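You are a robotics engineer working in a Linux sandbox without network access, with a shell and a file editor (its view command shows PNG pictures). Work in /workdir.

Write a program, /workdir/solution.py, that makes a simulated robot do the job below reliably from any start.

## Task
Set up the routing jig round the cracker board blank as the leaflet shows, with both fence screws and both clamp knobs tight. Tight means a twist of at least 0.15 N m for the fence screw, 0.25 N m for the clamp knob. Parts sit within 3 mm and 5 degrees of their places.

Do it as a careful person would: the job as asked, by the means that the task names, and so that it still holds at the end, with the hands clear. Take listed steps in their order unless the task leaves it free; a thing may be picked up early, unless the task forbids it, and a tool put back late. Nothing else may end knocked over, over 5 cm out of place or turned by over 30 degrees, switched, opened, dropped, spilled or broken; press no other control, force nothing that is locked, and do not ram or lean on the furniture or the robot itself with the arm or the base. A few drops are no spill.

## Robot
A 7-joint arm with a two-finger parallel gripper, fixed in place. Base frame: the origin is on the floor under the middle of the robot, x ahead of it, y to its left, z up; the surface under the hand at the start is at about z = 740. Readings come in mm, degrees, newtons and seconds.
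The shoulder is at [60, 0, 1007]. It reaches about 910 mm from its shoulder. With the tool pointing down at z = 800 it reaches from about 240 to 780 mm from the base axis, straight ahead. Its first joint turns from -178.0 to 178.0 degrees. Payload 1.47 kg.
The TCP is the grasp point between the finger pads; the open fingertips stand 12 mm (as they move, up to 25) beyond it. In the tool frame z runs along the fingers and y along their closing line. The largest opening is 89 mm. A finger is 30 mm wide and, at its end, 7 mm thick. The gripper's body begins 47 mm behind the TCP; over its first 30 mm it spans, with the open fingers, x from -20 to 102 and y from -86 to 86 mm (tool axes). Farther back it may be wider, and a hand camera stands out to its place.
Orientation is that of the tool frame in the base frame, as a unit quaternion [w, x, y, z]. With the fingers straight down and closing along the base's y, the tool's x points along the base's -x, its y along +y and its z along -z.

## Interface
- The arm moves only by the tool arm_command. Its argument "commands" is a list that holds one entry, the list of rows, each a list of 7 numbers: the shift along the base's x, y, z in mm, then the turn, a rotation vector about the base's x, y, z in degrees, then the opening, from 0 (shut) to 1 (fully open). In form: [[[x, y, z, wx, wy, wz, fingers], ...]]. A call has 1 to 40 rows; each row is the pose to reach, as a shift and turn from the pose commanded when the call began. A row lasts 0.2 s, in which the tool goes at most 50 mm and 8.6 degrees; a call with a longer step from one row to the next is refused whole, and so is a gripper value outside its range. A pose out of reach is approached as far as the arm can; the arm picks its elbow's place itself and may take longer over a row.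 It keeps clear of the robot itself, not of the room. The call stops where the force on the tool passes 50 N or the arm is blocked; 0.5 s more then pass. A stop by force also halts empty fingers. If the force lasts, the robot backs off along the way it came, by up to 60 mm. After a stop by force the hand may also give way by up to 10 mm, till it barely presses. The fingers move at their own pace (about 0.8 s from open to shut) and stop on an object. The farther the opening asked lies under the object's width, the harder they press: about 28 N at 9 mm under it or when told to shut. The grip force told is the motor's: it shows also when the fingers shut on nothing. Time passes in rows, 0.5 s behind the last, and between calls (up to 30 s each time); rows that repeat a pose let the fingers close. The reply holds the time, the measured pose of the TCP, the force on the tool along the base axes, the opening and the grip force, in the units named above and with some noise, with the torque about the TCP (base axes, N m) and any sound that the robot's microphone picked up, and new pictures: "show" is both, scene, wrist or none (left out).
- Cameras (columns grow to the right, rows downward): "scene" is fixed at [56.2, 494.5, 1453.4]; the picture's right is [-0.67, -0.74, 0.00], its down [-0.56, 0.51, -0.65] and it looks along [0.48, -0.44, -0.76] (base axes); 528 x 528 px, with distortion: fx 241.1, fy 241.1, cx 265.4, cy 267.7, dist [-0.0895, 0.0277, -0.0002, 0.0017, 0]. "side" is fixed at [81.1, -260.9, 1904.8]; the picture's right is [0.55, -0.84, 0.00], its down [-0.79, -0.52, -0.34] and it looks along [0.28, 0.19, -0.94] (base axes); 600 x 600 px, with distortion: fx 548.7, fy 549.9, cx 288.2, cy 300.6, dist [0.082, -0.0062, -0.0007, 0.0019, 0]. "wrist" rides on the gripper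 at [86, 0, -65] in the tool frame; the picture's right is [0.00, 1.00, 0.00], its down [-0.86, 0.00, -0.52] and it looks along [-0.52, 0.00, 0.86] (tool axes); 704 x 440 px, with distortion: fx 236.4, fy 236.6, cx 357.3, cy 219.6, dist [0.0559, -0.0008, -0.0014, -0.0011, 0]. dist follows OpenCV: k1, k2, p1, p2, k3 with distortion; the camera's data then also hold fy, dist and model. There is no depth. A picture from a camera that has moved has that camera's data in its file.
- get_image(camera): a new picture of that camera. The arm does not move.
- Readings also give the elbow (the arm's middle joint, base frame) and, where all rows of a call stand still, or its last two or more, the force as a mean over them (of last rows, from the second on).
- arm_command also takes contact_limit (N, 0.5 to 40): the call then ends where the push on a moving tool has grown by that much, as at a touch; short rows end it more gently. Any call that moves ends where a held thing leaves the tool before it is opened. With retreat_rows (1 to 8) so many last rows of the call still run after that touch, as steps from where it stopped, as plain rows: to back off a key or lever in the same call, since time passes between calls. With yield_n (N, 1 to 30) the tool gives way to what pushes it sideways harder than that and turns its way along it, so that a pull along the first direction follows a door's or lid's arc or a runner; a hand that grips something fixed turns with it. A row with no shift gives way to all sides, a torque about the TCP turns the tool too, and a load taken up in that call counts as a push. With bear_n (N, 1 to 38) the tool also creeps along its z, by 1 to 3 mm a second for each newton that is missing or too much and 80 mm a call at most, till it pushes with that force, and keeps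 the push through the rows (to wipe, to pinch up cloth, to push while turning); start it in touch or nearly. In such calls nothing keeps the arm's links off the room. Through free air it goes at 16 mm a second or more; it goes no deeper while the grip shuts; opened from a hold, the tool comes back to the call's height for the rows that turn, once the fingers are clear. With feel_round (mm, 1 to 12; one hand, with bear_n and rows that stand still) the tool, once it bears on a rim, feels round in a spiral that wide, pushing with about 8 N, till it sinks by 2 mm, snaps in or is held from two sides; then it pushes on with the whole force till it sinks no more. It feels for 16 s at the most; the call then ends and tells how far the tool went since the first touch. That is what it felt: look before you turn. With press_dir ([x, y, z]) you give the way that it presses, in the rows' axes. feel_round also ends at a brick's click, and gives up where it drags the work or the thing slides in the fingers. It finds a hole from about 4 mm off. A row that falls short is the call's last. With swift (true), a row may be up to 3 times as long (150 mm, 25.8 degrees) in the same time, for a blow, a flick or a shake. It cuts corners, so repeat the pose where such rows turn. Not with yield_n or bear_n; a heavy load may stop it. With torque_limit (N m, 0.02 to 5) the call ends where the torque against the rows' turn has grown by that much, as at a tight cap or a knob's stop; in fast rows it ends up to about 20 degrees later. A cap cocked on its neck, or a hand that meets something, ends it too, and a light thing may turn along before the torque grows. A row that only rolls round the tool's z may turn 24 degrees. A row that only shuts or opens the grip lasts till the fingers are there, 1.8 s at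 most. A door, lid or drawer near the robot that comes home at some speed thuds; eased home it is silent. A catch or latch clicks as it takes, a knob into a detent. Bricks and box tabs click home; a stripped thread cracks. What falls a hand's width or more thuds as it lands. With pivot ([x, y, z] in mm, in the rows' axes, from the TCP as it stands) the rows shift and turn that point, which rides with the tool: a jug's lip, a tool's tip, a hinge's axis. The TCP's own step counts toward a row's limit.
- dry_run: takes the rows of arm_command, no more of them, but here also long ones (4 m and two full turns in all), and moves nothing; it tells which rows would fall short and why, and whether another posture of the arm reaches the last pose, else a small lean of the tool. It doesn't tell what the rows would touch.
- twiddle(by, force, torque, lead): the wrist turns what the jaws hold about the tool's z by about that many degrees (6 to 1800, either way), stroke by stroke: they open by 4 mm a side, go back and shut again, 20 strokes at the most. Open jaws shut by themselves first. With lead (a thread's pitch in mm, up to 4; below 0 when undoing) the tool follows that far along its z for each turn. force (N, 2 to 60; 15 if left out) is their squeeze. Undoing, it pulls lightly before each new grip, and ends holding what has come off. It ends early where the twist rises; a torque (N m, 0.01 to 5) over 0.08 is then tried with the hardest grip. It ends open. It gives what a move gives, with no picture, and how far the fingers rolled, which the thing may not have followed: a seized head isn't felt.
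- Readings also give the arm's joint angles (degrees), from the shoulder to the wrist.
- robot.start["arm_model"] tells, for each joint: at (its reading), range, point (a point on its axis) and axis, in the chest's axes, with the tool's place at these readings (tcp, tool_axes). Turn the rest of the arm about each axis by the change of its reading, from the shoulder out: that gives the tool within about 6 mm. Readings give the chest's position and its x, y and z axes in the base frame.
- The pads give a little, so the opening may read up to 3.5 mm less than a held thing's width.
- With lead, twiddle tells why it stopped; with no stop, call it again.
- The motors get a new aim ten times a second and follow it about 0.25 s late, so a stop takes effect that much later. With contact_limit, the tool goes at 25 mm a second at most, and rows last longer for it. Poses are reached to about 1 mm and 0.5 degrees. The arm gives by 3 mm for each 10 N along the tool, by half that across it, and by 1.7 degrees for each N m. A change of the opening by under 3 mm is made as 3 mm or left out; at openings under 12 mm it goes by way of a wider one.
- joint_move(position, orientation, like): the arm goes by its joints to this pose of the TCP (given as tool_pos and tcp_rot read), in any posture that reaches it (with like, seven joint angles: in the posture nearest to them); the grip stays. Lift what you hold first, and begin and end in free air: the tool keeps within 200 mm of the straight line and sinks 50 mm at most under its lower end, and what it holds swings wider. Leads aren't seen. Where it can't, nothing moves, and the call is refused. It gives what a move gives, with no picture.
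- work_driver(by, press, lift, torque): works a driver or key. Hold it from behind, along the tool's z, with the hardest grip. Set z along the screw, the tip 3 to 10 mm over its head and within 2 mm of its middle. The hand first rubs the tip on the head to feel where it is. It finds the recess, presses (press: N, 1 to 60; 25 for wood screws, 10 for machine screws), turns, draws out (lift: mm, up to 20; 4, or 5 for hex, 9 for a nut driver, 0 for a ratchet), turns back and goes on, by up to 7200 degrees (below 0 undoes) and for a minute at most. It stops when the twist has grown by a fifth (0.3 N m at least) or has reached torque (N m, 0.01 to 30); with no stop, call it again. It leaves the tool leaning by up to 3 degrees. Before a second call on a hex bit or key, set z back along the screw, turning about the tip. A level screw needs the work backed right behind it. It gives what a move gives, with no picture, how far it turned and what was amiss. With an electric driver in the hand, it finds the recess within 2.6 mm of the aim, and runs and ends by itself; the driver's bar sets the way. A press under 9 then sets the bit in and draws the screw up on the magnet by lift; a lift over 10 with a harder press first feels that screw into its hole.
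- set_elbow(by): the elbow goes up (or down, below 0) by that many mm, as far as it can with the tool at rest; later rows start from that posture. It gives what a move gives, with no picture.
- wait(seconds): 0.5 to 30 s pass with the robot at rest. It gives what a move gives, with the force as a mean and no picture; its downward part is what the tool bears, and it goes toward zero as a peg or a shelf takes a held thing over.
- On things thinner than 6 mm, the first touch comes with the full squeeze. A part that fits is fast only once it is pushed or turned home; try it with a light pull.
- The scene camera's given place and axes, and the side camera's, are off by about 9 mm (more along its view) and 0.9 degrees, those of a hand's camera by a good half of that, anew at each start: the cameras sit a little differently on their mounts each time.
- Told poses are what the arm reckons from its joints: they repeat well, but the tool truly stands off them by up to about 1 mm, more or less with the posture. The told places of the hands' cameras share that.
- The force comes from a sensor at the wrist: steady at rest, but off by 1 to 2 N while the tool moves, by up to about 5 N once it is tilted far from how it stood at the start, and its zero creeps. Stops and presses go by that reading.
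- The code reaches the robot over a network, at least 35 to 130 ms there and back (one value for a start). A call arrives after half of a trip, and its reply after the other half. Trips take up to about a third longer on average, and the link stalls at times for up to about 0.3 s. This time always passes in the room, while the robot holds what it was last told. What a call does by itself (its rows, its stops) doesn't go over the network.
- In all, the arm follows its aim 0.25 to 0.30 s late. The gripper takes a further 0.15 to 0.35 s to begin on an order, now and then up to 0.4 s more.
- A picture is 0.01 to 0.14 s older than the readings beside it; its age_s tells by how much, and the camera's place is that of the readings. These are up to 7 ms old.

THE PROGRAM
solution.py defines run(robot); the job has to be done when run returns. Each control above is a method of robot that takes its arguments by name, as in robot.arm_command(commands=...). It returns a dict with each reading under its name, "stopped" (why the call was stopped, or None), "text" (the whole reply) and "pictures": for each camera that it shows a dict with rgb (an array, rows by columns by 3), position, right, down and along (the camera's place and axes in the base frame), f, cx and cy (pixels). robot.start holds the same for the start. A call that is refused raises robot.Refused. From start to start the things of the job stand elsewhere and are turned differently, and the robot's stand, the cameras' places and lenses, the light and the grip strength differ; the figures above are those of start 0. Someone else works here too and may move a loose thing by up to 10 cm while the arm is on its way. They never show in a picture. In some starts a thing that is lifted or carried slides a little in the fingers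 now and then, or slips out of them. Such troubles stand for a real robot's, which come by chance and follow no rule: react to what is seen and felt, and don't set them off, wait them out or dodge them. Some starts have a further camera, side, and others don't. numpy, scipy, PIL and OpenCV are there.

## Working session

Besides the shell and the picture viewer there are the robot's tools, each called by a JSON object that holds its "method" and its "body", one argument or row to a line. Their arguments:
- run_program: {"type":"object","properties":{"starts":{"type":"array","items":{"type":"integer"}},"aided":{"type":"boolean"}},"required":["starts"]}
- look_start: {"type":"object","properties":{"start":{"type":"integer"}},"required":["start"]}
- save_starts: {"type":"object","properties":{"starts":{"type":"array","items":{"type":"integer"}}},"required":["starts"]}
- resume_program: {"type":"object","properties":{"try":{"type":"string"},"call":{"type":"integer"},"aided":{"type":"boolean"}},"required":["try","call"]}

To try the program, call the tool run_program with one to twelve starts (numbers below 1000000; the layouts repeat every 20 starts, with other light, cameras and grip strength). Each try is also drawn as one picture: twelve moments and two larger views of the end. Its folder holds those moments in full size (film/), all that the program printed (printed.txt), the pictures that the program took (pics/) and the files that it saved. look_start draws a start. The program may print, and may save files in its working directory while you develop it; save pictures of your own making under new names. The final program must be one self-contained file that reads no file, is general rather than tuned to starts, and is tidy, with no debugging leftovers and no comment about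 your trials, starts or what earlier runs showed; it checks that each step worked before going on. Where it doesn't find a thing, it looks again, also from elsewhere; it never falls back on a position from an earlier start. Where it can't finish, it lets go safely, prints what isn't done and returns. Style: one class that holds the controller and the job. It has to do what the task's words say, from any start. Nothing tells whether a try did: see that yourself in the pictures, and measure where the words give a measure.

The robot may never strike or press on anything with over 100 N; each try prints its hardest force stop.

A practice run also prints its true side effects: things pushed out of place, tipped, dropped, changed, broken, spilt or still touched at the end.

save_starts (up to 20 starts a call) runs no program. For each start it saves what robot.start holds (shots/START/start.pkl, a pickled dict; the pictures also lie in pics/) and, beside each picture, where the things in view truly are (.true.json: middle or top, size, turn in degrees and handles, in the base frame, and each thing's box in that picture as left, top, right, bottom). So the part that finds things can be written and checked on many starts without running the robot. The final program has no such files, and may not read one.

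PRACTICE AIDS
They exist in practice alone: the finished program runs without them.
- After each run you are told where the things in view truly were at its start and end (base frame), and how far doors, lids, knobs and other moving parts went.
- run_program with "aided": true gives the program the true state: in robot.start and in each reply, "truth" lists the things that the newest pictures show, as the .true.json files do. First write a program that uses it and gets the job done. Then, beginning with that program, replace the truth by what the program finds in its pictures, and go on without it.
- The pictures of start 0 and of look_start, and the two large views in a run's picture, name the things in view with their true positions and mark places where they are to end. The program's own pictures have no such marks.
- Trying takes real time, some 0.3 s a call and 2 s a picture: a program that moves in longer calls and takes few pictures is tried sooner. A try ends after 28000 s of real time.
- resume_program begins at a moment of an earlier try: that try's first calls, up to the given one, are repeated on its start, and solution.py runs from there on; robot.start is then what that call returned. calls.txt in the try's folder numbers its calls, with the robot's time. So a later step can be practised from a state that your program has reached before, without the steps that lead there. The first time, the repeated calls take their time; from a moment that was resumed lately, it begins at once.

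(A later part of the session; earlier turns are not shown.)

{"method": "run_program", "body": {
  "starts": [0,6,8,16,2,3,5,11,15,18],
  "aided": true
}}

```text
start 0: the program ran to its end; ended at 951 s after 489 calls; force stops 0; side effects: none; picture: runs/022_start0/film.png
truly, at the start (base frame, mm): routing jig base middle [460.0, 5.0, 783.0], turned -90.0 degrees; drilled fence middle [349.0, 361.0, 759.0], turned -103.0 degrees; stop peg middle [584.0, -222.0, 754.0], turned 113.0 degrees; stop peg middle [275.0, -275.0, 763.0], turned -126.0 degrees; stop peg middle [542.0, -413.0, 763.0], turned -47.0 degrees; cracker board blank middle [473.0, 424.0, 759.0], turned -95.0 degrees; trough template middle [599.0, 414.0, 767.0], turned -95.0 degrees; heel post middle [304.0, -374.0, 772.0], turned -99.0 degrees; hold-down bar middle [450.0, -338.0, 757.0], turned 86.0 degrees; heel post middle [396.0, -307.0, 772.0], turned 55.0 degrees; hold-down bar middle [530.0, -315.0, 757.0], turned -90.0 degrees; fence screw middle [388.0, -537.0, 754.0], turned -117.0 degrees; clamp knob middle [381.0, -397.0, 762.0], turned 13.0 degrees; clamp knob middle [419.0, -479.0, 762.0], turned 23.0 degrees; orange tee hex key middle [495.0, -470.0, 797.0], turned -90.0 degrees; second routing jig parts board middle [435.0, -390.0, 764.0], turned -90.0 degrees
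truly, at the end (base frame, mm): routing jig base middle [460.0, 5.0, 783.0], turned -90.0 degrees; drilled fence middle [504.0, 5.0, 770.0], turned -90.0 degrees; stop peg middle [275.0, -275.0, 763.0], turned -126.0 degrees; stop peg middle [542.0, -413.0, 763.0], turned -47.0 degrees; cracker board blank middle [473.0, 424.0, 759.0], turned -95.0 degrees; trough template middle [599.0, 414.0, 767.0], turned -95.0 degrees; heel post middle [304.0, -374.0, 772.0], turned -99.0 degrees; hold-down bar middle [450.0, -338.0, 757.0], turned 86.0 degrees; heel post middle [396.0, -307.0, 772.0], turned 55.0 degrees; hold-down bar middle [530.0, -315.0, 757.0], turned -90.0 degrees; fence screw middle [388.0, -537.0, 754.0], turned -117.0 degrees; fence screw middle [517.0, -40.0, 771.0], turned -13.0 degrees; clamp knob middle [381.0, -397.0, 762.0], turned 13.0 degrees; clamp knob middle [419.0, -479.0, 762.0], turned 23.0 degrees; leaflet middle [674.0, 26.0, 873.0], turned -88.0 degrees

start 6: the program ran to its end; ended at 868 s after 487 calls; force stops 0; side effects: none; picture: runs/022_start6/film.png
truly, at the start (base frame, mm): routing jig base middle [460.0, 5.0, 783.0], turned -90.0 degrees; drilled fence middle [334.0, 377.0, 759.0], turned -87.0 degrees; stop peg middle [445.0, -409.0, 763.0], turned 138.0 degrees; stop peg middle [277.0, -379.0, 763.0], turned 7.0 degrees; stop peg middle [553.0, -410.0, 763.0], turned -139.0 degrees; cracker board blank middle [465.0, 422.0, 759.0], turned -89.0 degrees; trough template middle [591.0, 426.0, 767.0], turned -89.0 degrees; heel post middle [300.0, -212.0, 763.0], turned 110.0 degrees; hold-down bar middle [455.0, -315.0, 757.0], turned -90.0 degrees; heel post middle [340.0, -292.0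, 772.0], turned -161.0 degrees; hold-down bar middle [548.0, -298.0, 757.0], turned 12.0 degrees; fence screw middle [431.0, -485.0, 754.0], turned -64.0 degrees; fence screw middle [464.0, -503.0, 754.0], turned -94.0 degrees; clamp knob middle [357.0, -400.0, 762.0], turned 80.0 degrees; clamp knob middle [311.0, -555.0, 756.0], turned -58.0 degrees; first routing jig parts board middle [489.0, 423.0, 750.0], turned -89.0 degrees
truly, at the end (base frame, mm): routing jig base middle [460.0, 5.0, 783.0], turned -90.0 degrees; drilled fence middle [504.0, 5.0, 770.0], turned -90.0 degrees; stop peg middle [445.0, -409.0, 763.0], turned 138.0 degrees; stop peg middle [277.0, -379.0, 763.0], turned 7.0 degrees; stop peg middle [553.0, -410.0, 763.0], turned -139.0 degrees; cracker board blank middle [465.0, 422.0, 759.0], turned -89.0 degrees; trough template middle [591.0, 426.0, 767.0], turned -89.0 degrees; heel post middle [300.0, -212.0, 763.0], turned 110.0 degrees; hold-down bar middle [455.0, -315.0, 757.0], turned -90.0 degrees; heel post middle [340.0, -292.0, 772.0], turned -161.0 degrees; hold-down bar middle [548.0, -298.0, 757.0], turned 12.0 degrees; fence screw middle [517.0, -40.0, 771.0], turned -25.0 degrees; fence screw middle [464.0, -503.0, 754.0], turned -94.0 degrees; clamp knob middle [357.0, -400.0, 762.0], turned 80.0 degrees; clamp knob middle [311.0, -555.0, 756.0], turned -58.0 degrees; leaflet middle [738.0, -10.0, 873.0], turned -97.0 degrees

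start 8: the program did not end by itself; ended at 63 s after 41 calls; force stops 0; side effects: none; picture: runs/022_start8/film.png
truly, at the start (base frame, mm): routing jig base middle [510.0, -95.0, 783.0], turned -90.0 degrees; drilled fence middle [374.0, 317.0, 759.0], turned -93.0 degrees; stop peg middle [328.0, -271.0, 754.0], turned 119.0 degrees; stop peg middle [341.0, -402.0, 763.0], turned -61.0 degrees; stop peg middle [321.0, -518.0, 763.0], turned -111.0 degrees; cracker board blank middle [472.0, 312.0, 759.0], turned -93.0 degrees; trough template middle [599.0, 306.0, 767.0], turned -93.0 degrees; heel post middle [394.0, -394.0, 772.0], turned 114.0 degrees; hold-down bar middle [505.0, -415.0, 757.0], turned -90.0 degrees; heel post middle [389.0, -317.0, 763.0], turned -88.0 degrees; hold-down bar middle [582.0, -451.0, 757.0], turned -88.0 degrees; fence screw middle [604.0, -564.0, 754.0], turned 7.0 degrees; fence screw middle [329.0, -605.0, 754.0], turned -130.0 degrees; clamp knob middle [459.0, -521.0, 762.0], turned -82.0 degrees; clamp knob middle [497.0, -624.0, 762.0], turned 8.0 degrees; orange tee hex key middle [545.0, -570.0, 797.0], turned -90.0 degrees
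truly, at the end (base frame, mm): routing jig base middle [510.0, -95.0, 783.0], turned -90.0 degrees; drilled fence middle [374.0, 317.0, 759.0], turned -93.0 degrees; stop peg middle [328.0, -271.0, 754.0], turned 119.0 degrees; stop peg middle [341.0, -402.0, 763.0], turned -61.0 degrees; stop peg middle [321.0, -518.0, 763.0], turned -111.0 degrees; cracker board blank middle [472.0, 312.0, 759.0], turned -93.0 degrees; trough template middle [599.0, 306.0, 767.0], turned -93.0 degrees; heel post middle [394.0, -394.0, 772.0], turned 114.0 degrees; hold-down bar middle [505.0, -415.0, 757.0], turned -90.0 degrees; heel post middle [389.0, -317.0, 763.0], turned -88.0 degrees; hold-down bar middle [582.0, -451.0, 757.0], turned -88.0 degrees; fence screw middle [604.0, -564.0, 754.0], turned 7.0 degrees; fence screw middle [329.0, -605.0, 754.0], turned -130.0 degrees; clamp knob middle [459.0, -521.0, 762.0], turned -82.0 degrees; clamp knob middle [497.0, -624.0, 762.0], turned 8.0 degrees; first routing jig parts board middle [496.0, 311.0, 750.0], turned -93.0 degrees

start 16: the program did not end by itself; ended at 60 s after 35 calls; force stops 0; side effects: none; picture: runs/022_start16/film.png
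truly, at the start (base frame, mm): routing jig base middle [510.0, 5.0, 783.0], turned -90.0 degrees; drilled fence middle [400.0, 378.0, 759.0], turned 108.0 degrees; stop peg middle [376.0, -180.0, 754.0], turned -122.0 degrees; stop peg middle [324.0, -201.0, 754.0], turned 154.0 degrees; stop peg middle [394.0, -406.0, 763.0], turned 166.0 degrees; cracker board blank middle [512.0, 406.0, 759.0], turned -89.0 degrees; trough template middle [639.0, 409.0, 767.0], turned -89.0 degrees; heel post middle [438.0, -300.0, 772.0], turned 70.0 degrees; hold-down bar middle [503.0, -326.0, 757.0], turned -90.0 degrees; heel post middle [375.0, -224.0, 763.0], turned -138.0 degrees; hold-down bar middle [596.0, -350.0, 757.0], turned -41.0 degrees; fence screw middle [420.0, -515.0, 754.0], turned -55.0 degrees; fence screw middle [376.0, -446.0, 754.0], turned -164.0 degrees; clamp knob middle [447.0, -425.0, 762.0], turned -30.0 degrees; clamp knob middle [478.0, -523.0, 762.0], turned -122.0 degrees; second routing jig parts board middle [483.0, -401.0, 764.0], turned -90.0 degrees
truly, at the end (base frame, mm): routing jig base middle [510.0, 5.0, 783.0], turned -90.0 degrees; drilled fence middle [400.0, 378.0, 759.0], turned 108.0 degrees; stop peg middle [376.0, -180.0, 754.0], turned -122.0 degrees; stop peg middle [324.0, -201.0, 754.0], turned 154.0 degrees; stop peg middle [394.0, -406.0, 763.0], turned 166.0 degrees; cracker board blank middle [512.0, 406.0, 759.0], turned -89.0 degrees; trough template middle [639.0, 409.0, 767.0], turned -89.0 degrees; heel post middle [438.0, -300.0, 772.0], turned 70.0 degrees; hold-down bar middle [503.0, -326.0, 757.0], turned -90.0 degrees; heel post middle [375.0, -224.0, 763.0], turned -138.0 degrees; hold-down bar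 middle [596.0, -350.0, 757.0], turned -41.0 degrees; fence screw middle [420.0, -515.0, 754.0], turned -55.0 degrees; fence screw middle [376.0, -446.0, 754.0], turned -164.0 degrees; clamp knob middle [447.0, -425.0, 762.0], turned -30.0 degrees; clamp knob middle [478.0, -523.0, 762.0], turned -122.0 degrees; first routing jig parts board middle [536.0, 407.0, 750.0], turned -89.0 degrees

start 2: the program ran to its end; ended at 2148 s after 1195 calls; force stops 0; side effects: none; picture: runs/022_start2/film.png
truly, at the start (base frame, mm): routing jig base middle [463.0, 329.0, 783.0], turned -45.0 degrees; drilled fence middle [64.0, 501.0, 759.0], turned -42.0 degrees; stop peg middle [493.0, 75.0, 754.0], turned 28.0 degrees; stop peg middle [806.0, 105.0, 763.0], turned -135.0 degrees; stop peg middle [651.0, -86.0, 763.0], turned 23.0 degrees; cracker board blank middle [130.0, 574.0, 759.0], turned -42.0 degrees; trough template middle [215.0, 667.0, 767.0], turned -42.0 degrees; heel post middle [651.0, 67.0, 772.0], turned 172.0 degrees; hold-down bar middle [686.0, 99.0, 757.0], turned -45.0 degrees; heel post middle [602.0, 103.0, 772.0], turned -50.0 degrees; hold-down bar middle [739.0, 152.0, 757.0], turned -45.0 degrees; fence screw middle [679.0, -134.0, 754.0], turned -104.0 degrees; fence screw middle [745.0, -163.0, 751.0], turned -82.0 degrees; clamp knob middle [546.0, -45.0, 756.0], turned 145.0 degrees; clamp knob middle [774.0, -6.0, 762.0], turned -159.0 degrees; leaflet middle [641.0, 496.0, 873.0], turned -42.0 degrees
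truly, at the end (base frame, mm): routing jig base middle [463.0, 329.0, 783.0], turned -45.0 degrees; drilled fence middle [494.0, 360.0, 770.0], turned -45.0 degrees; stop peg middle [347.0, 423.0, 761.0], turned 158.0 degrees; stop peg middle [360.0, 353.0, 761.0], turned -76.0 degrees; stop peg middle [487.0, 226.0, 761.0], turned 77.0 degrees; cracker board blank middle [453.0, 318.0, 770.0], turned -45.0 degrees; trough template middle [368.0, 235.0, 758.0], turned 135.0 degrees; heel post middle [601.0, 169.0, 770.0], turned 130.0 degrees; hold-down bar middle [577.0, 194.0, 798.0], turned -43.0 degrees; heel post middle [304.0, 467.0, 770.0], turned 56.0 degrees; hold-down bar middle [739.0, 152.0, 757.0], turned -45.0 degrees; fence screw middle [679.0, -134.0, 754.0], turned -104.0 degrees; fence screw middle [745.0, -163.0, 751.0], turned -83.0 degrees; clamp knob middle [546.0, -45.0, 756.0], turned 145.0 degrees; clamp knob middle [328.0, 443.0, 821.0], turned -90.0 degrees; leaflet middle [641.0, 496.0, 873.0], turned -42.0 degrees

start 3: the program did not end by itself; ended at 60 s after 35 calls; force stops 0; side effects: none; picture: runs/022_start3/film.png
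truly, at the start (base frame, mm): routing jig base middle [463.0, 329.0, 783.0], turned -45.0 degrees; drilled fence middle [76.0, 551.0, 759.0], turned -48.0 degrees; stop peg middle [461.0, 89.0, 754.0], turned -8.0 degrees; stop peg middle [750.0, 50.0, 763.0], turned 76.0 degrees; stop peg middle [612.0, -62.0, 763.0], turned -108.0 degrees; cracker board blank middle [149.0, 616.0, 759.0], turned -48.0 degrees; trough template middle [243.0, 701.0, 767.0], turned -48.0 degrees; heel post middle [599.0, 17.0, 760.0], turned -84.0 degrees; hold-down bar middle [695.0, 102.0, 757.0], turned -46.0 degrees; heel post middle [607.0, 95.0, 772.0], turned 176.0 degrees; hold-down bar middle [749.0, 154.0, 757.0], turned -46.0 degrees; fence screw middle [685.0, -79.0, 754.0], turned -134.0 degrees; fence screw middle [758.0, -125.0, 754.0], turned -36.0 degrees; clamp knob middle [707.0, -26.0, 762.0], turned -46.0 degrees; clamp knob middle [788.0, -81.0, 762.0], turned 160.0 degrees; first routing jig parts board middle [167.0, 632.0, 750.0], turned -48.0 degrees
truly, at the end (base frame, mm): routing jig base middle [463.0, 329.0, 783.0], turned -45.0 degrees; drilled fence middle [76.0, 551.0, 759.0], turned -48.0 degrees; stop peg middle [461.0, 89.0, 754.0], turned -8.0 degrees; stop peg middle [750.0, 50.0, 763.0], turned 76.0 degrees; stop peg middle [612.0, -62.0, 763.0], turned -108.0 degrees; cracker board blank middle [149.0, 616.0, 759.0], turned -48.0 degrees; trough template middle [243.0, 701.0, 767.0], turned -48.0 degrees; heel post middle [599.0, 17.0, 760.0], turned -84.0 degrees; hold-down bar middle [695.0, 102.0, 757.0], turned -46.0 degrees; heel post middle [607.0, 95.0, 772.0], turned 176.0 degrees; hold-down bar middle [749.0, 154.0, 757.0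], turned -46.0 degrees; fence screw middle [685.0, -79.0, 754.0], turned -134.0 degrees; fence screw middle [758.0, -125.0, 754.0], turned -36.0 degrees; clamp knob middle [707.0, -26.0, 762.0], turned -46.0 degrees; clamp knob middle [788.0, -81.0, 762.0], turned 160.0 degrees; first routing jig parts board middle [167.0, 632.0, 750.0], turned -48.0 degrees

start 5: the program ran to its end; ended at 1820 s after 1018 calls; force stops 0; side effects: none; picture: runs/022_start5/film.png
truly, at the start (base frame, mm): routing jig base middle [510.0, -95.0, 783.0], turned -90.0 degrees; drilled fence middle [324.0, 88.0, 755.0], turned 101.0 degrees; stop peg middle [322.0, -430.0, 763.0], turned -169.0 degrees; stop peg middle [361.0, -250.0, 754.0], turned 93.0 degrees; stop peg middle [335.0, -310.0, 754.0], turned -130.0 degrees; cracker board blank middle [437.0, 333.0, 759.0], turned -90.0 degrees; trough template middle [563.0, 333.0, 767.0], turned -90.0 degrees; heel post middle [453.0, -431.0, 772.0], turned 171.0 degrees; hold-down bar middle [505.0, -424.0, 757.0], turned -88.0 degrees; heel post middle [417.0, -452.0, 772.0], turned -88.0 degrees; hold-down bar middle [602.0, -406.0, 757.0], turned 12.0 degrees; fence screw middle [592.0, -544.0, 754.0], turned -30.0 degrees; fence screw middle [356.0, -624.0, 766.0], turned -88.0 degrees; clamp knob middle [403.0, -505.0, 762.0], turned -6.0 degrees; clamp knob middle [403.0, -596.0, 762.0], turned 21.0 degrees; second routing jig parts board middle [487.0, -500.0, 764.0], turned -88.0 degrees
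truly, at the end (base frame, mm): routing jig base middle [510.0, -95.0, 783.0], turned -90.0 degrees; drilled fence middle [554.0, -94.0, 770.0], turned -90.0 degrees; stop peg middle [454.0, -185.0, 761.0], turned -136.0 degrees; stop peg middle [495.0, 54.0, 761.0], turned -142.0 degrees; stop peg middle [454.0, -5.0, 761.0], turned -87.0 degrees; cracker board blank middle [495.0, -94.0, 770.0], turned -90.0 degrees; trough template middle [499.0, -95.0, 786.0], turned -90.0 degrees; heel post middle [495.0, 115.0, 770.0], turned -109.0 degrees; hold-down bar middle [495.0, 82.0, 800.0], turned -90.0 degrees; heel post middle [495.0, -305.0, 770.0], turned -110.0 degrees; hold-down bar middle [495.0, -271.0, 800.0], turned -89.0 degrees; fence screw middle [592.0, -544.0, 754.0], turned -30.0 degrees; fence screw middle [356.0, -624.0, 766.0], turned -88.0 degrees; clamp knob middle [495.0, -271.0, 821.0], turned -13.0 degrees; clamp knob middle [495.0, 81.0, 821.0], turned 35.0 degrees; leaflet middle [811.0, -185.0, 873.0], turned -99.0 degrees

start 11: the program ran to its end; ended at 1750 s after 863 calls; force stops 0; side effects: none; picture: runs/022_start11/film.png
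truly, at the start (base frame, mm): routing jig base middle [460.0, 5.0, 783.0], turned -90.0 degrees; drilled fence middle [301.0, 431.0, 759.0], turned 93.0 degrees; stop peg middle [287.0, -180.0, 748.0], turned 154.0 degrees; stop peg middle [280.0, -292.0, 763.0], turned -64.0 degrees; stop peg middle [290.0, -369.0, 763.0], turned -2.0 degrees; cracker board blank middle [415.0, 431.0, 759.0], turned -89.0 degrees; trough template middle [541.0, 433.0, 767.0], turned -89.0 degrees; heel post middle [535.0, -271.0, 772.0], turned 113.0 degrees; hold-down bar middle [455.0, -315.0, 757.0], turned -90.0 degrees; heel post middle [389.0, -354.0, 772.0], turned 144.0 degrees; hold-down bar middle [553.0, -350.0, 757.0], turned 139.0 degrees; fence screw middle [277.0, -457.0, 754.0], turned 135.0 degrees; fence screw middle [544.0, -438.0, 754.0], turned 34.0 degrees; clamp knob middle [429.0, -414.0, 762.0], turned 166.0 degrees; clamp knob middle [419.0, -492.0, 762.0], turned 6.0 degrees; leaflet middle [780.0, 62.0, 873.0], turned -94.0 degrees
truly, at the end (base frame, mm): routing jig base middle [460.0, 5.0, 783.0], turned -90.0 degrees; drilled fence middle [504.0, 5.0, 770.0], turned -90.0 degrees; stop peg middle [287.0, -180.0, 748.0], turned 154.0 degrees; stop peg middle [445.0, 154.0, 761.0], turned 3.0 degrees; stop peg middle [404.0, 95.0, 761.0], turned 117.0 degrees; cracker board blank middle [446.0, 6.0, 770.0], turned -90.0 degrees; trough template middle [450.0, 5.0, 786.0], turned -90.0 degrees; heel post middle [445.0, 215.0, 770.0], turned -139.0 degrees; hold-down bar middle [445.0, 181.0, 800.0], turned -90.0 degrees; heel post middle [445.0, -205.0, 770.0], turned 109.0 degrees; hold-down bar middle [446.0, -171.0, 800.0], turned 90.0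 degrees; fence screw middle [277.0, -457.0, 754.0], turned 135.0 degrees; fence screw middle [544.0, -438.0, 754.0], turned 34.0 degrees; clamp knob middle [429.0, -414.0, 762.0], turned 166.0 degrees; clamp knob middle [419.0, -492.0, 762.0], turned 6.0 degrees; leaflet middle [780.0, 62.0, 873.0], turned -94.0 degrees

start 15: the program ran to its end; ended at 1718 s after 932 calls; force stops 0; side effects: none; picture: runs/022_start15/film.png
truly, at the start (base frame, mm): routing jig base middle [510.0, -145.0, 783.0], turned -90.0 degrees; drilled fence middle [357.0, 82.0, 758.0], turned 97.0 degrees; stop peg middle [631.0, -438.0, 763.0], turned -18.0 degrees; stop peg middle [540.0, -554.0, 763.0], turned 12.0 degrees; stop peg middle [321.0, -500.0, 763.0], turned 89.0 degrees; cracker board blank middle [461.0, 250.0, 759.0], turned -90.0 degrees; trough template middle [587.0, 250.0, 767.0], turned -90.0 degrees; heel post middle [446.0, -509.0, 772.0], turned 175.0 degrees; hold-down bar middle [505.0, -465.0, 757.0], turned -90.0 degrees; heel post middle [397.0, -480.0, 772.0], turned -134.0 degrees; hold-down bar middle [580.0, -465.0, 757.0], turned -90.0 degrees; fence screw middle [333.0, -582.0, 754.0], turned 165.0 degrees; fence screw middle [366.0, -637.0, 754.0], turned -126.0 degrees; clamp knob middle [323.0, -317.0, 753.0], turned 6.0 degrees; clamp knob middle [490.0, -594.0, 762.0], turned 20.0 degrees; first routing jig parts board middle [485.0, 250.0, 750.0], turned -90.0 degrees
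truly, at the end (base frame, mm): routing jig base middle [510.0, -145.0, 783.0], turned -90.0 degrees; drilled fence middle [554.0, -145.0, 770.0], turned -90.0 degrees; stop peg middle [495.0, 4.0, 761.0], turned 105.0 degrees; stop peg middle [454.0, -235.0, 761.0], turned 23.0 degrees; stop peg middle [454.0, -55.0, 761.0], turned 149.0 degrees; cracker board blank middle [495.0, -144.0, 770.0], turned -90.0 degrees; trough template middle [499.0, -145.0, 786.0], turned -90.0 degrees; heel post middle [495.0, -355.0, 770.0], turned 160.0 degrees; hold-down bar middle [495.0, 31.0, 800.0], turned -89.0 degrees; heel post middle [495.0, 65.0, 770.0], turned -134.0 degrees; hold-down bar middle [495.0, -321.0, 800.0], turned -89.0 degrees; fence screw middle [333.0, -582.0, 754.0], turned 165.0 degrees; fence screw middle [366.0, -637.0, 754.0], turned -126.0 degrees; clamp knob middle [495.0, 31.0, 821.0], turned 14.0 degrees; clamp knob middle [495.0, -321.0, 821.0], turned 19.0 degrees; leaflet middle [791.0, -169.0, 873.0], turned -95.0 degrees

start 18: the program ran to its end; ended at 1609 s after 892 calls; force stops 0; side effects: none; picture: runs/022_start18/film.png
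truly, at the start (base frame, mm): routing jig base middle [510.0, 5.0, 783.0], turned -90.0 degrees; drilled fence middle [325.0, 435.0, 759.0], turned -74.0 degrees; stop peg middle [388.0, -186.0, 754.0], turned -85.0 degrees; stop peg middle [636.0, -321.0, 763.0], turned -141.0 degrees; stop peg middle [353.0, -209.0, 754.0], turned -176.0 degrees; cracker board blank middle [461.0, 400.0, 759.0], turned -90.0 degrees; trough template middle [587.0, 400.0, 767.0], turned -90.0 degrees; heel post middle [412.0, -294.0, 772.0], turned 115.0 degrees; hold-down bar middle [521.0, -339.0, 757.0], turned -95.0 degrees; heel post middle [464.0, -367.0, 772.0], turned -63.0 degrees; hold-down bar middle [596.0, -345.0, 757.0], turned -95.0 degrees; fence screw middle [613.0, -462.0, 754.0], turned 100.0 degrees; fence screw middle [390.0, -481.0, 754.0], turned -93.0 degrees; clamp knob middle [351.0, -423.0, 762.0], turned 109.0 degrees; clamp knob middle [444.0, -523.0, 762.0], turned -27.0 degrees; orange tee hex key middle [548.0, -497.0, 797.0], turned -95.0 degrees
truly, at the end (base frame, mm): routing jig base middle [510.0, 5.0, 783.0], turned -90.0 degrees; drilled fence middle [553.0, 5.0, 770.0], turned -90.0 degrees; stop peg middle [495.0, 154.0, 761.0], turned 7.0 degrees; stop peg middle [454.0, -85.0, 761.0], turned -145.0 degrees; stop peg middle [454.0, 95.0, 761.0], turned -134.0 degrees; cracker board blank middle [495.0, 6.0, 770.0], turned -90.0 degrees; trough template middle [500.0, 5.0, 786.0], turned -90.0 degrees; heel post middle [495.0, 215.0, 770.0], turned -137.0 degrees; hold-down bar middle [495.0, 181.0, 800.0], turned -90.0 degrees; heel post middle [494.0, -205.0, 770.0], turned -98.0 degrees; hold-down bar middle [495.0, -171.0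, 800.0], turned -90.0 degrees; fence screw middle [613.0, -462.0, 754.0], turned 100.0 degrees; fence screw middle [390.0, -481.0, 754.0], turned -93.0 degrees; clamp knob middle [495.0, 181.0, 821.0], turned 152.0 degrees; clamp knob middle [495.0, -171.0, 821.0], turned -28.0 degrees; leaflet middle [821.0, -91.0, 873.0], turned -93.0 degrees
```

```bash
cd /workdir/runs; for n in 8 16 3; do echo "-- $n"; tail -5 022_start$n/printed.txt; ls 022_start$n | tr '\n' ' '; done; dmesg 2>/dev/null | tail -3; cat /sys/fs/cgroup/memory.events /sys/fs/cgroup/memory.max /sys/fs/cgroup/memory.peak 2>/dev/null; echo; cut -c1-330 022_start0/ev.txt | sed -n '12,200p'
```

```text
-- 8
calls.txt ev.txt film film.png pics printed.txt solution.py -- 16
calls.txt ev.txt film film.png pics printed.txt solution.py -- 3
calls.txt ev.txt film film.png pics printed.txt solution.py 
#112 191s  RELAY cost 22.4 tilt 20 wr 71 open 14/7 load [ 2.1  0.  24.9] drop 0.0 gap 1.4 -> tilt 20 wr 88 [ -0.  -55.    5.6]
#112 191s    fly failed [480.2  77.1  53.4]
#112 191s   take FAILED
#119 215s  inspect 3 screw 0.85 [482.9  71.3  -5.4] t83 y-28.6 err [ 0.6 -0.2 -0.6] t83
#119 215s  RELAY cost 26.4 tilt 20 wr 71 open 14/7 load [ 2.1 -0.  24.9] drop 0.0 gap 1.3 -> tilt 20 wr 83 [ -0.  -55.    5.6]
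#136 249s    STOP stopped in row 2: the held thing left the tool; the commanded pose is now the measured one [0.3 0.7 0.8]
#136 249s   gripped 0.0 off [ 1.2 -0.3  4.5] F [0.3 0.7 0.8]
#138 253s   take FAILED
#146 267s  inspect 4 screw 0.84 [490.9  76.1  -5.4] t83 y-81.2 err [ 0.3 -0.2 -0.6] t83
#146 267s  RELAY cost 31.4 tilt 30 wr 81 open 14/7 load [ 8.3 -0.  23.3] drop 0.0 gap 1.0 -> tilt 30 wr 87 [ -0.  -55.    5.6]
#164 302s   gripped 5.9 off [-0.3 -0.1  1.2] F [0.7 0.2 2.3]
#179 333s  inspect 5 screw 0.72 [  0.1 -54.2   5.6] t83 y48.5 err [-0.1 -0.4 -0.6] t83
#179 333s  SEAT cost 16.5 tilt 20 wr -91 open 29/13 load [-7.6 -0.  28.6] drop 10.1 gap 1.3 -> tilt -63 wr -79 
#197 360s   gripped 12.8 off [-0.6 -0.1  0.3] F [0.  0.1 0.1]
#220 394s   insert True [0 -0.3 16.5][0 0 -0] [0 -0.3 16.5][0 0 0] [0.4 0.4 9.5][0 0 0]
#227 410s  seen_at 1 screw 0.60 [43.5 57.7 15.9] t5 y16.3 err [ 0.8  1.2 -1.3] t0 miss [-1.5  0.7 -0.1]
#288 520s   spin True -0.01 [-292 w12.8>12.8 T-0.02] -0.01 [-300 w13.1>12.8 T0.03] -0.02 [-300 w13.1>12.8 T-0.04] -0.01 [-301 w13.1>12.8 T0.00] -0.02 [-301 w12.8>13.1 T-0.03] -0.02 [-300 w13.1>13.1 T0.02]
#293 530s  seen_at 2 screw 0.50 [44.3 57.3 11.3] t3 y16.0 err [ 0.4  0.5 -0.9] t0 miss [-0.7  0.3  0.3]
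#300 543s  inspect 6 key 0.54 [474.9  34.5  72.6] t3 y0.1 err [-0.3 -0.2 34.4] t0
#314 571s   gripped 20.0 off [0.5 0.4 0.2] F [-0.1  0.7  0. ]
#315 574s key key 0.00 [475.1  34.9 130.9] t0 y0.1 err [ 0.1 -0.3 92.7] t0 tilt -0.16162118264519754 [-0. -0. 16.]
#324 588s over key 0.00 [ 44.7  56.7 121.2] t0 y134.9 err [-0.2  0.1 45. ] t0
#325 611s    STOP the twist has grown [ 0.   0.3 -0.3]
#325 611s WD turned: 4.0 | stopped: the twist has grown
#325 611s wd tip [-0.2  0.3  2.2] yaw -50 lean 0.3 F [ 0.7 -1.1 -0.7] T [-0.04, -0.01, -0.02] the twist has grown
#326 613s wd tip [0.  0.3 2.2] yaw -50 lean 0.3 F [ 0.7 -0.8 -0.7] T [-0.06, 0.01, -0.02] 
#327 614s centre [0. 0.] None key 0.00 [ 44.4  57.2 117.2] t0 y85.4 err [ 0.4  0.3 45. ] t0
#331 620s trial 0 [1.5 0.5]
#333 623s   touch tip [2.3 0.3 2.1] yaw 25 lean 0.3 F [-1.1  0.9 -0.3] T [0.09, 0.18, -0.03] 
#335 633s   S2 rub tip [3.6 1.2 2.1] yaw 52 lean 0.4 F [-2.7 -0.2  3.7] T [0.11, 0.35, -0.04] 
#337 643s   S2 rub tip [2.8 1.7 2.2] yaw 79 lean 0.6 F [-0.3 -1.7  1.9] T [-0.03, 0.0, -0.02] 
#339 654s   S2 rub tip [1.5 0.9 2.3] yaw 107 lean 1.2 F [0.7 1.4 6.4] T [0.16, 0.01, -0.03] 
#343 662s trial 1 [-0.7  1.5]
#345 665s   touch tip [-1.   2.1  1.4] yaw -20 lean 0.2 F [-0.6 -4.3  1.2] T [-0.38, 0.08, -0.02] 
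#346 682s      joints allow a turn about the tool's z of: [200.0, -140.0] | the tool went since the first touch: [2.2, -0.1, -0.8]
#347 683s   S1 round tip [0.8 2.9 0.4] yaw -20 lean 0.8 F [-2.7 -1.1  5.7] T [-0.15, 0.26, -0.03] 
#348 685s    STOP stopped in row 4: the torque grew by the amount asked; the commanded pose is now the measured one [-0.4  0.2  0.6]
#349 686s   S1 turn tip [1.1 2.6 0.3] yaw -31 lean 0.7 F [ 0.2 -1.  -0.4] T [-0.04, -0.09, -0.02] 
#354 694s trial 2 [-1.4 -0.7]
#356 696s   touch tip [-1.1 -1.5  1.9] yaw 30 lean 0.4 F [ 0.  -1.1 -1.3] T [-0.04, -0.1, -0.02] 
#358 706s   S2 rub tip [ 0.8 -1.1  0.7] yaw 58 lean 0.8 F [-0.2 -2.3  3.6] T [-0.19, 0.02, -0.02] 
#360 717s   S2 rub tip [ 0.2 -0.   0.7] yaw 85 lean 1.3 F [ 3.6 -3.8  0.7] T [-0.24, -0.39, -0.03] 
#362 727s   S2 rub tip [-2.  -0.2  1. ] yaw 112 lean 1.4 F [2.8 0.5 4. ] T [0.03, -0.39, -0.02] 
#367 735s trial 3 [ 0.7 -1.4]
#369 738s   touch tip [ 0.5 -1.4  2.2] yaw 25 lean 0.1 F [ 0.5 -0.9 -1.3] T [-0.09, -0.03, -0.02] 
#370 755s      joints allow a turn about the tool's z of: [250.0, -100.0] | the tool went since the first touch: [1.6, 0.5, -0.9]
#371 756s   S1 round tip [ 1.5 -1.2 -0.7] yaw 24 lean 0.7 F [-3.8 -2.7  4.7] T [-0.25, 0.36, -0.01] 
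#372 761s    STOP stopped in row 13: the torque grew by the amount asked; the commanded pose is now the measured one [0.1 0.6 0. ]
#373 762s   S1 turn tip [ 1.  -1.2 -0.9] yaw -31 lean 0.9 F [ 0.7 -0.8 -0.7] T [0.0, -0.04, -0.03] 
#378 768s trial 4 [0.6 1.5]
#380 771s   touch tip [1.1 1.7 2.7] yaw -20 lean 0.7 F [ 2.7 -3.6 -2.3] T [-0.35, -0.35, -0.04] 
#381 775s    STOP stopped in row 17: the torque grew by the amount asked; the commanded pose is now the measured one [-0.1 -0.3  0. ]
#382 776s   S2 rub tip [ 0.7  2.3 -0.6] yaw -42 lean 0.6 F [ 0.1 -1.2 -0.8] T [-0.04, -0.1, -0.02] 
#383 777s    STOP stopped in row 3: the torque grew by the amount asked; the commanded pose is now the measured one [-0.6  0.3 -0.2]
#384 778s   S2 rub tip [ 0.8  2.  -0.8] yaw -35 lean 0.8 F [ 0.1 -1.3 -0.7] T [-0.1, -0.08, -0.02] 
#385 780s    STOP stopped in row 3: the torque grew by the amount asked; the commanded pose is now the measured one [-1.   0.3 -0.1]
#386 781s   S2 rub tip [ 0.5  2.  -0.6] yaw -28 lean 1.1 F [-0.2 -1.1 -0.6] T [-0.06, -0.11, 0.03] 
#391 788s trial 5 [-0.5 -1.5]
#393 791s   touch tip [-0.4 -2.3  2.1] yaw 30 lean 0.4 F [ 1.   3.1 -1.3] T [0.45, -0.19, -0.04] 
#394 809s      joints allow a turn about the tool's z of: [250.0, -90.0] | the tool went since the first touch: [1.6, 0.0, -1.2]
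#395 810s   S1 round tip [ 0.1 -3.5 -1.7] yaw 29 lean 1.4 F [-3.8 -0.9  6.1] T [-0.08, 0.36, -0.02] 
#396 813s    STOP stopped in row 13: the torque grew by the amount asked; the commanded pose is now the measured one [ 0.2  1.4 -0.9]
#397 815s   S1 turn tip [-2.1 -2.8 -1.9] yaw -28 lean 1.8 F [ 0.7 -0.4 -1.2] T [-0.05, -0.12, -0.02] 
#399 818s out key 0.00 [ 47.5  57.6 138.1] t2 y107.0 err [-0.2 -1.7 40.9] t2
#486 944s   insert True [0  0.1 42.5][0 0 3] [-2.2 -0.9 41.7][-0 -1 1] [-1.2 -0.8 42.6][-0 -0 3] [0.4 1.2 42.5][0 -1 3] [1.2 -1.5 42.5][0 -0 3] [-0.6 0.4 42.5][-0 -0 3] [1.1 1.1 42.7][-1 0 3] [0.6 -1.4 42.4][-1 -1 3] [-1.8 -0.7 37.5][-0 -0 0] [-1.8 -0.7 37.5][0 -0 0] [-1.6 -0.3 2.7][-2 -2 8] [-1.8 -0.3 2.7][-3 -2 11]
#489 951s END 1792s real fe 3 sc> notaken sc> notaken sc> sc 3 T 12
```

```bash
cd /workdir/runs && cut -c1-250 022_start6/ev.txt | sed -n '8,200p'
```

```text
#88 148s   insert True [0.1 0 30.9][1 1 0] [0.1 0 30.9][1 1 0] [-0  0.2 -0.3][1 0 2]
#95 162s  seen_at 0 fence 0.91 [-0.2 43.6 10.2] t1 y-0.1 err [-0.9 -1.1  0.3] t0 miss [-0.2  0.1  0.2]
#95 162s == screw (45, 57, 11) 566s real
#102 176s  inspect 2 screw 0.82 [490.  -29.7  -5.4] t83 y-22.0 err [-1.  -0.3  0.7] t83
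#102 176s  SEAT cost 14.1 tilt -55 wr 55 open 29/13 load [-3.9  0.  32.7] drop 7.2 gap 1.0 -> tilt 28 wr 4 
#120 210s   gripped 12.8 off [0.1 0.2 0.4] F [-0.5 -0.5 -0.3]
#139 241s   insert True [-0  0 16.6][0 -0 0] [-0  0 16.6][0 -0 0] [-0.1 -0.2 6.9][0 0 0]
#146 255s  seen_at 1 screw 0.51 [45.  57.2 16.2] t1 y-75.6 err [-0.3 -0.2  0.3] t0 miss [-0.   0.2  0.2]
#207 369s   spin True -0.01 [-259 w13.1>12.8 T-0.01] -0.01 [-301 w12.8>12.8 T0.00] -0.01 [-301 w13.1>12.8 T0.01] -0.01 [-300 w12.8>12.8 T-0.02] -0.01 [-300 w12.8>13.1 T0.02] 0.00 [-300 w13.1>13.1 T0.08]
#212 380s  seen_at 2 screw 0.53 [44.9 57.1 11.4] t2 y-75.1 err [-0.4 -0.2  0.5] t0 miss [-0.1  0.1  0.4]
#219 395s  inspect 3 key 0.47 [475.2  33.9  72.6] t2 y-0.2 err [-1.4 -0.4 35.7] t0
#233 423s   gripped 20.0 off [-0.7 -0.4 -0.4] F [0.2 0.3 0.1]
#234 426s key key 0.00 [475.4  34.  131.2] t0 y0.3 err [-1.3 -0.6 94.3] t0 tilt -0.0798927923982796 [-0. -0. 16.]
#243 440s over key 0.00 [ 44.6  56.6 121.6] t0 y134.9 err [ 0.1 -0.8 38.7] t1
#249 449s   touch tip [ 0.1  0.5 -1. ] yaw -0 lean 0.3 F [-0.2 -0.1  0.5] T [0.02, -0.01, -0.01] 
#250 466s      joints allow a turn about the tool's z of: [220.0, -130.0] | the tool went since the first touch: [0.6, -1.9, -1.4]
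#251 467s   S1 round tip [-0.2 -1.7 -2.3] yaw -1 lean 1.0 F [-4.7 -1.9  6.5] T [-0.15, 0.48, 0.0] 
#252 468s centre [-0.9 -2. ] -1.3655076848056003 key 0.00 [ 46.7  58.3 112.6] t1 y133.6 err [-0.2 -1.9 37.7] t1
#259 478s map (0, 0) 0 at [0.8 0.2] tip [ 0.1 -1.5 -2.5] yaw -1 lean 0.3 F [-1.2  0.4  5.1] T [0.08, 0.1, 0.0] 
#266 487s map (0.6, 0) 0 at [ 0.3 -0.3] tip [-0.1 -1.5 -2.4] yaw -2 lean 0.1 F [-0.3  0.6  3.8] T [0.09, 0.08, -0.01] 
#270 493s map (-0.6, 0) 0 at [-0.8  0.1] tip [-1.3 -2.1 -1.3] yaw -1 lean 0.1 F [-0.5  0.1  4.1] T [0.04, 0.05, -0.02] 
#277 503s map (0, 0.6) 0 at [0.1 1. ] tip [ 0.2 -1.2 -2.7] yaw -1 lean 0.0 F [-0.6  0.1  5.3] T [0.06, 0.03, -0.01] 
#281 509s map (0, -0.6) 0 at [-0.  -0.6] tip [-0.  -1.5 -2.3] yaw -1 lean 0.3 F [0.3 0.6 3.9] T [0.09, 0.01, -0.01] 
#288 518s map (1.2, 0) 0 at [ 1.7 -0.6] tip [ 1.8 -2.7 -1.4] yaw -2 lean 0.1 F [-1.3  0.1  6.1] T [0.03, 0.19, -0.01] 
#295 528s map (-1.2, 0) 0 at [-0.9 -0.6] tip [-0.8 -2.9 -1.3] yaw -2 lean 0.5 F [-0.4  0.1  4.2] T [0.04, 0.05, -0.02] 
#302 537s map (0, 1.2) 0 at [-0.1  0.2] tip [-0.2 -1.3 -2.3] yaw -1 lean 0.3 F [0.7 0.4 3.8] T [0.04, -0.07, -0.01] 
#309 547s map (0, -1.2) 0 at [-0.1 -2. ] tip [-0.5 -4.5 -1.3] yaw -2 lean 0.5 F [-1.1 -0.1  5.1] T [0.04, 0.15, -0.02] 
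#316 556s map (1.8, 0) 0 at [ 1.6 -0.2] tip [ 1.3 -2.4 -1.4] yaw -2 lean 0.5 F [-1.   0.   4.2] T [0.02, 0.1, -0.02] 
#323 565s map (0, -1.8) 0 at [-0.5 -1.6] tip [-0.1 -3.8 -1.4] yaw -1 lean 0.3 F [-0.2 -0.1  3.6] T [0.1, 0.01, -0.02] 
#330 575s map (0, 0) 8 at [ 0.6 -0.3] tip [ 0.1 -1.3 -6.4] yaw 7 lean 0.3 F [0.  1.1 4.1] T [0.16, -0.01, -0.02] 
#337 585s map (0, 0) -8 at [ 0.3 -0.8] tip [-0.3 -1.4 -2.4] yaw -10 lean 0.3 F [-0.5  1.1  4.4] T [0.18, 0.0, -0.02] 
#344 595s map (0, 0) 16 at [ 0.1 -0.6] tip [-0.2 -2.6 -1.6] yaw 15 lean 0.1 F [-0.3  0.2  3.8] T [0.03, -0.01, -0.01] 
#351 605s map (0, 0) -16 at [-0.1 -0.9] tip [-0.3 -2.4 -1.4] yaw -17 lean 0.5 F [-1.4 -0.4  4.7] T [0.07, 0.09, -0.02] 
#358 616s map (0, 0) 30 at [0.4 0.1] tip [ 0.4 -1.5 -2.2] yaw 29 lean 0.1 F [-0.9  0.2  6. ] T [0.1, 0.0, -0.02] 
#365 625s map (1, 0) 30 at [ 1.  -0.6] tip [ 0.7 -1.5 -2.2] yaw 29 lean 0.2 F [-1.9  0.5  5.3] T [0.14, 0.16, -0.02] 
#372 635s map (0, 1) 15 at [-0.3  0.6] tip [ 0.2 -1.4 -3. ] yaw 13 lean 0.6 F [0.1 0.  3.8] T [0.05, -0.1, -0.05] 
#377 641s trial 0 [ 0.6 -1.5]
#379 645s   touch tip [ 0.3 -1.3 -2.1] yaw 24 lean 0.2 F [-0.7 -0.2  0.2] T [0.04, 0.0, -0.02] 
#380 649s    STOP stopped in row 17: the torque grew by the amount asked; the commanded pose is now the measured one [-1.1 -0.2  0.6]
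#381 651s   S2 rub tip [ 0.7 -1.  -6.1] yaw 3 lean 0.2 F [-0.4  0.1  0.4] T [0.07, -0.04, -0.01] 
#386 657s trial 1 [-1.5 -0.5]
#388 661s   touch tip [-1.9 -0.5 -1.4] yaw -21 lean 0.4 F [-0.5 -0.2  0.5] T [0.03, -0.07, -0.02] 
#389 678s      joints allow a turn about the tool's z of: [200.0, -140.0] | the tool went since the first touch: [-1.2, 0.1, -2.4]
#390 680s   S1 round tip [-0.5 -0.7 -3.6] yaw -21 lean 1.6 F [4.2 0.4 5.8] T [0.13, -0.5, -0.01] 
#395 687s trial 2 [-2.3 -2.7]
#397 691s   touch tip [-3.1 -2.9 -2.9] yaw 29 lean 0.1 F [ 0.1 -0.1  1.2] T [0.01, -0.07, -0.01] 
#398 698s    STOP stopped in row 34: the torque grew by the amount asked; the commanded pose is now the measured one [0.  0.  0.1]
#399 700s   S2 rub tip [-0.7 -0.8 -5.8] yaw 10 lean 0.8 F [-0.6 -0.4  0.2] T [0.03, -0.06, -0.02] 
#404 706s trial 3 [-0.1 -3.4]
#406 710s   touch tip [ 0.1 -3.4 -2.8] yaw 23 lean 0.2 F [-0.2  0.   0.6] T [0.01, -0.04, -0.02] 
#407 727s      joints allow a turn about the tool's z of: [240.0, -100.0] | the tool went since the first touch: [-0.9, 3.0, -1.7]
#408 729s   S1 round tip [-0.3 -1.8 -4.6] yaw 24 lean 0.6 F [-1.8  0.2  6.6] T [0.06, 0.1, -0.03] 
#413 736s trial 4 [-0.3 -0.5]
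#415 740s   touch tip [-1.3 -0.1 -3. ] yaw -21 lean 0.6 F [-0.4 -0.3  0.2] T [0.04, -0.08, -0.02] 
#416 744s    STOP stopped in row 17: the torque grew by the amount asked; the commanded pose is now the measured one [-0.6 -0.1  0. ]
#417 745s   S2 rub tip [-1.2 -0.5 -6.7] yaw -42 lean 0.9 F [-0.5 -0.5  0.2] T [0.06, -0.08, -0.02] 
#422 753s trial 5 [-1.4 -3.5]
#424 756s   touch tip [-0.7 -4.1 -3.4] yaw 29 lean 0.1 F [-0.2 -0.2  0.2] T [0.02, -0.03, -0.02] 
#425 773s      joints allow a turn about the tool's z of: [250.0, -90.0] | the tool went since the first touch: [0.9, 2.7, -1.5]
#426 775s   S1 round tip [-0.  -3.  -4.9] yaw 30 lean 1.0 F [-3.4 -3.3  6.1] T [-0.3, 0.25, -0.03] 
#433 785s   touch tip [-0.9 -1.7 -3.7] yaw -2 lean 0.1 F [-0.3 -0.6  0.2] T [0.09, -0.05, -0.02] 
#464 826s wind False -0.02 [-60 w20.0>20.0 T-0.03] -0.02 -0.02 -0.02 -0.03 -0.03 -0.03 -0.02 -0.02 -0.02 -0.03 -0.03 -0.02 -0.03 -0.03 tip [-1.  -2.1 -4. ] yaw -118 lean 0.3 F [-0.5 -0.5  0.4] T [0.05, -0.07, -0.03] 
#466 830s out key 0.00 [ 47.1  56.4 135.9] t0 y17.4 err [-0.1 -0.3 35. ] t2
#484 862s   insert True [-0.7 0.5 36.6][-0 -0 0] [-0.7 0.5 36.6][-0 -0 0] [-0.9 0.8 -0.3][-2 -0 1]
#487 868s END 1571s real fe 3 sc 3 T 3
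```

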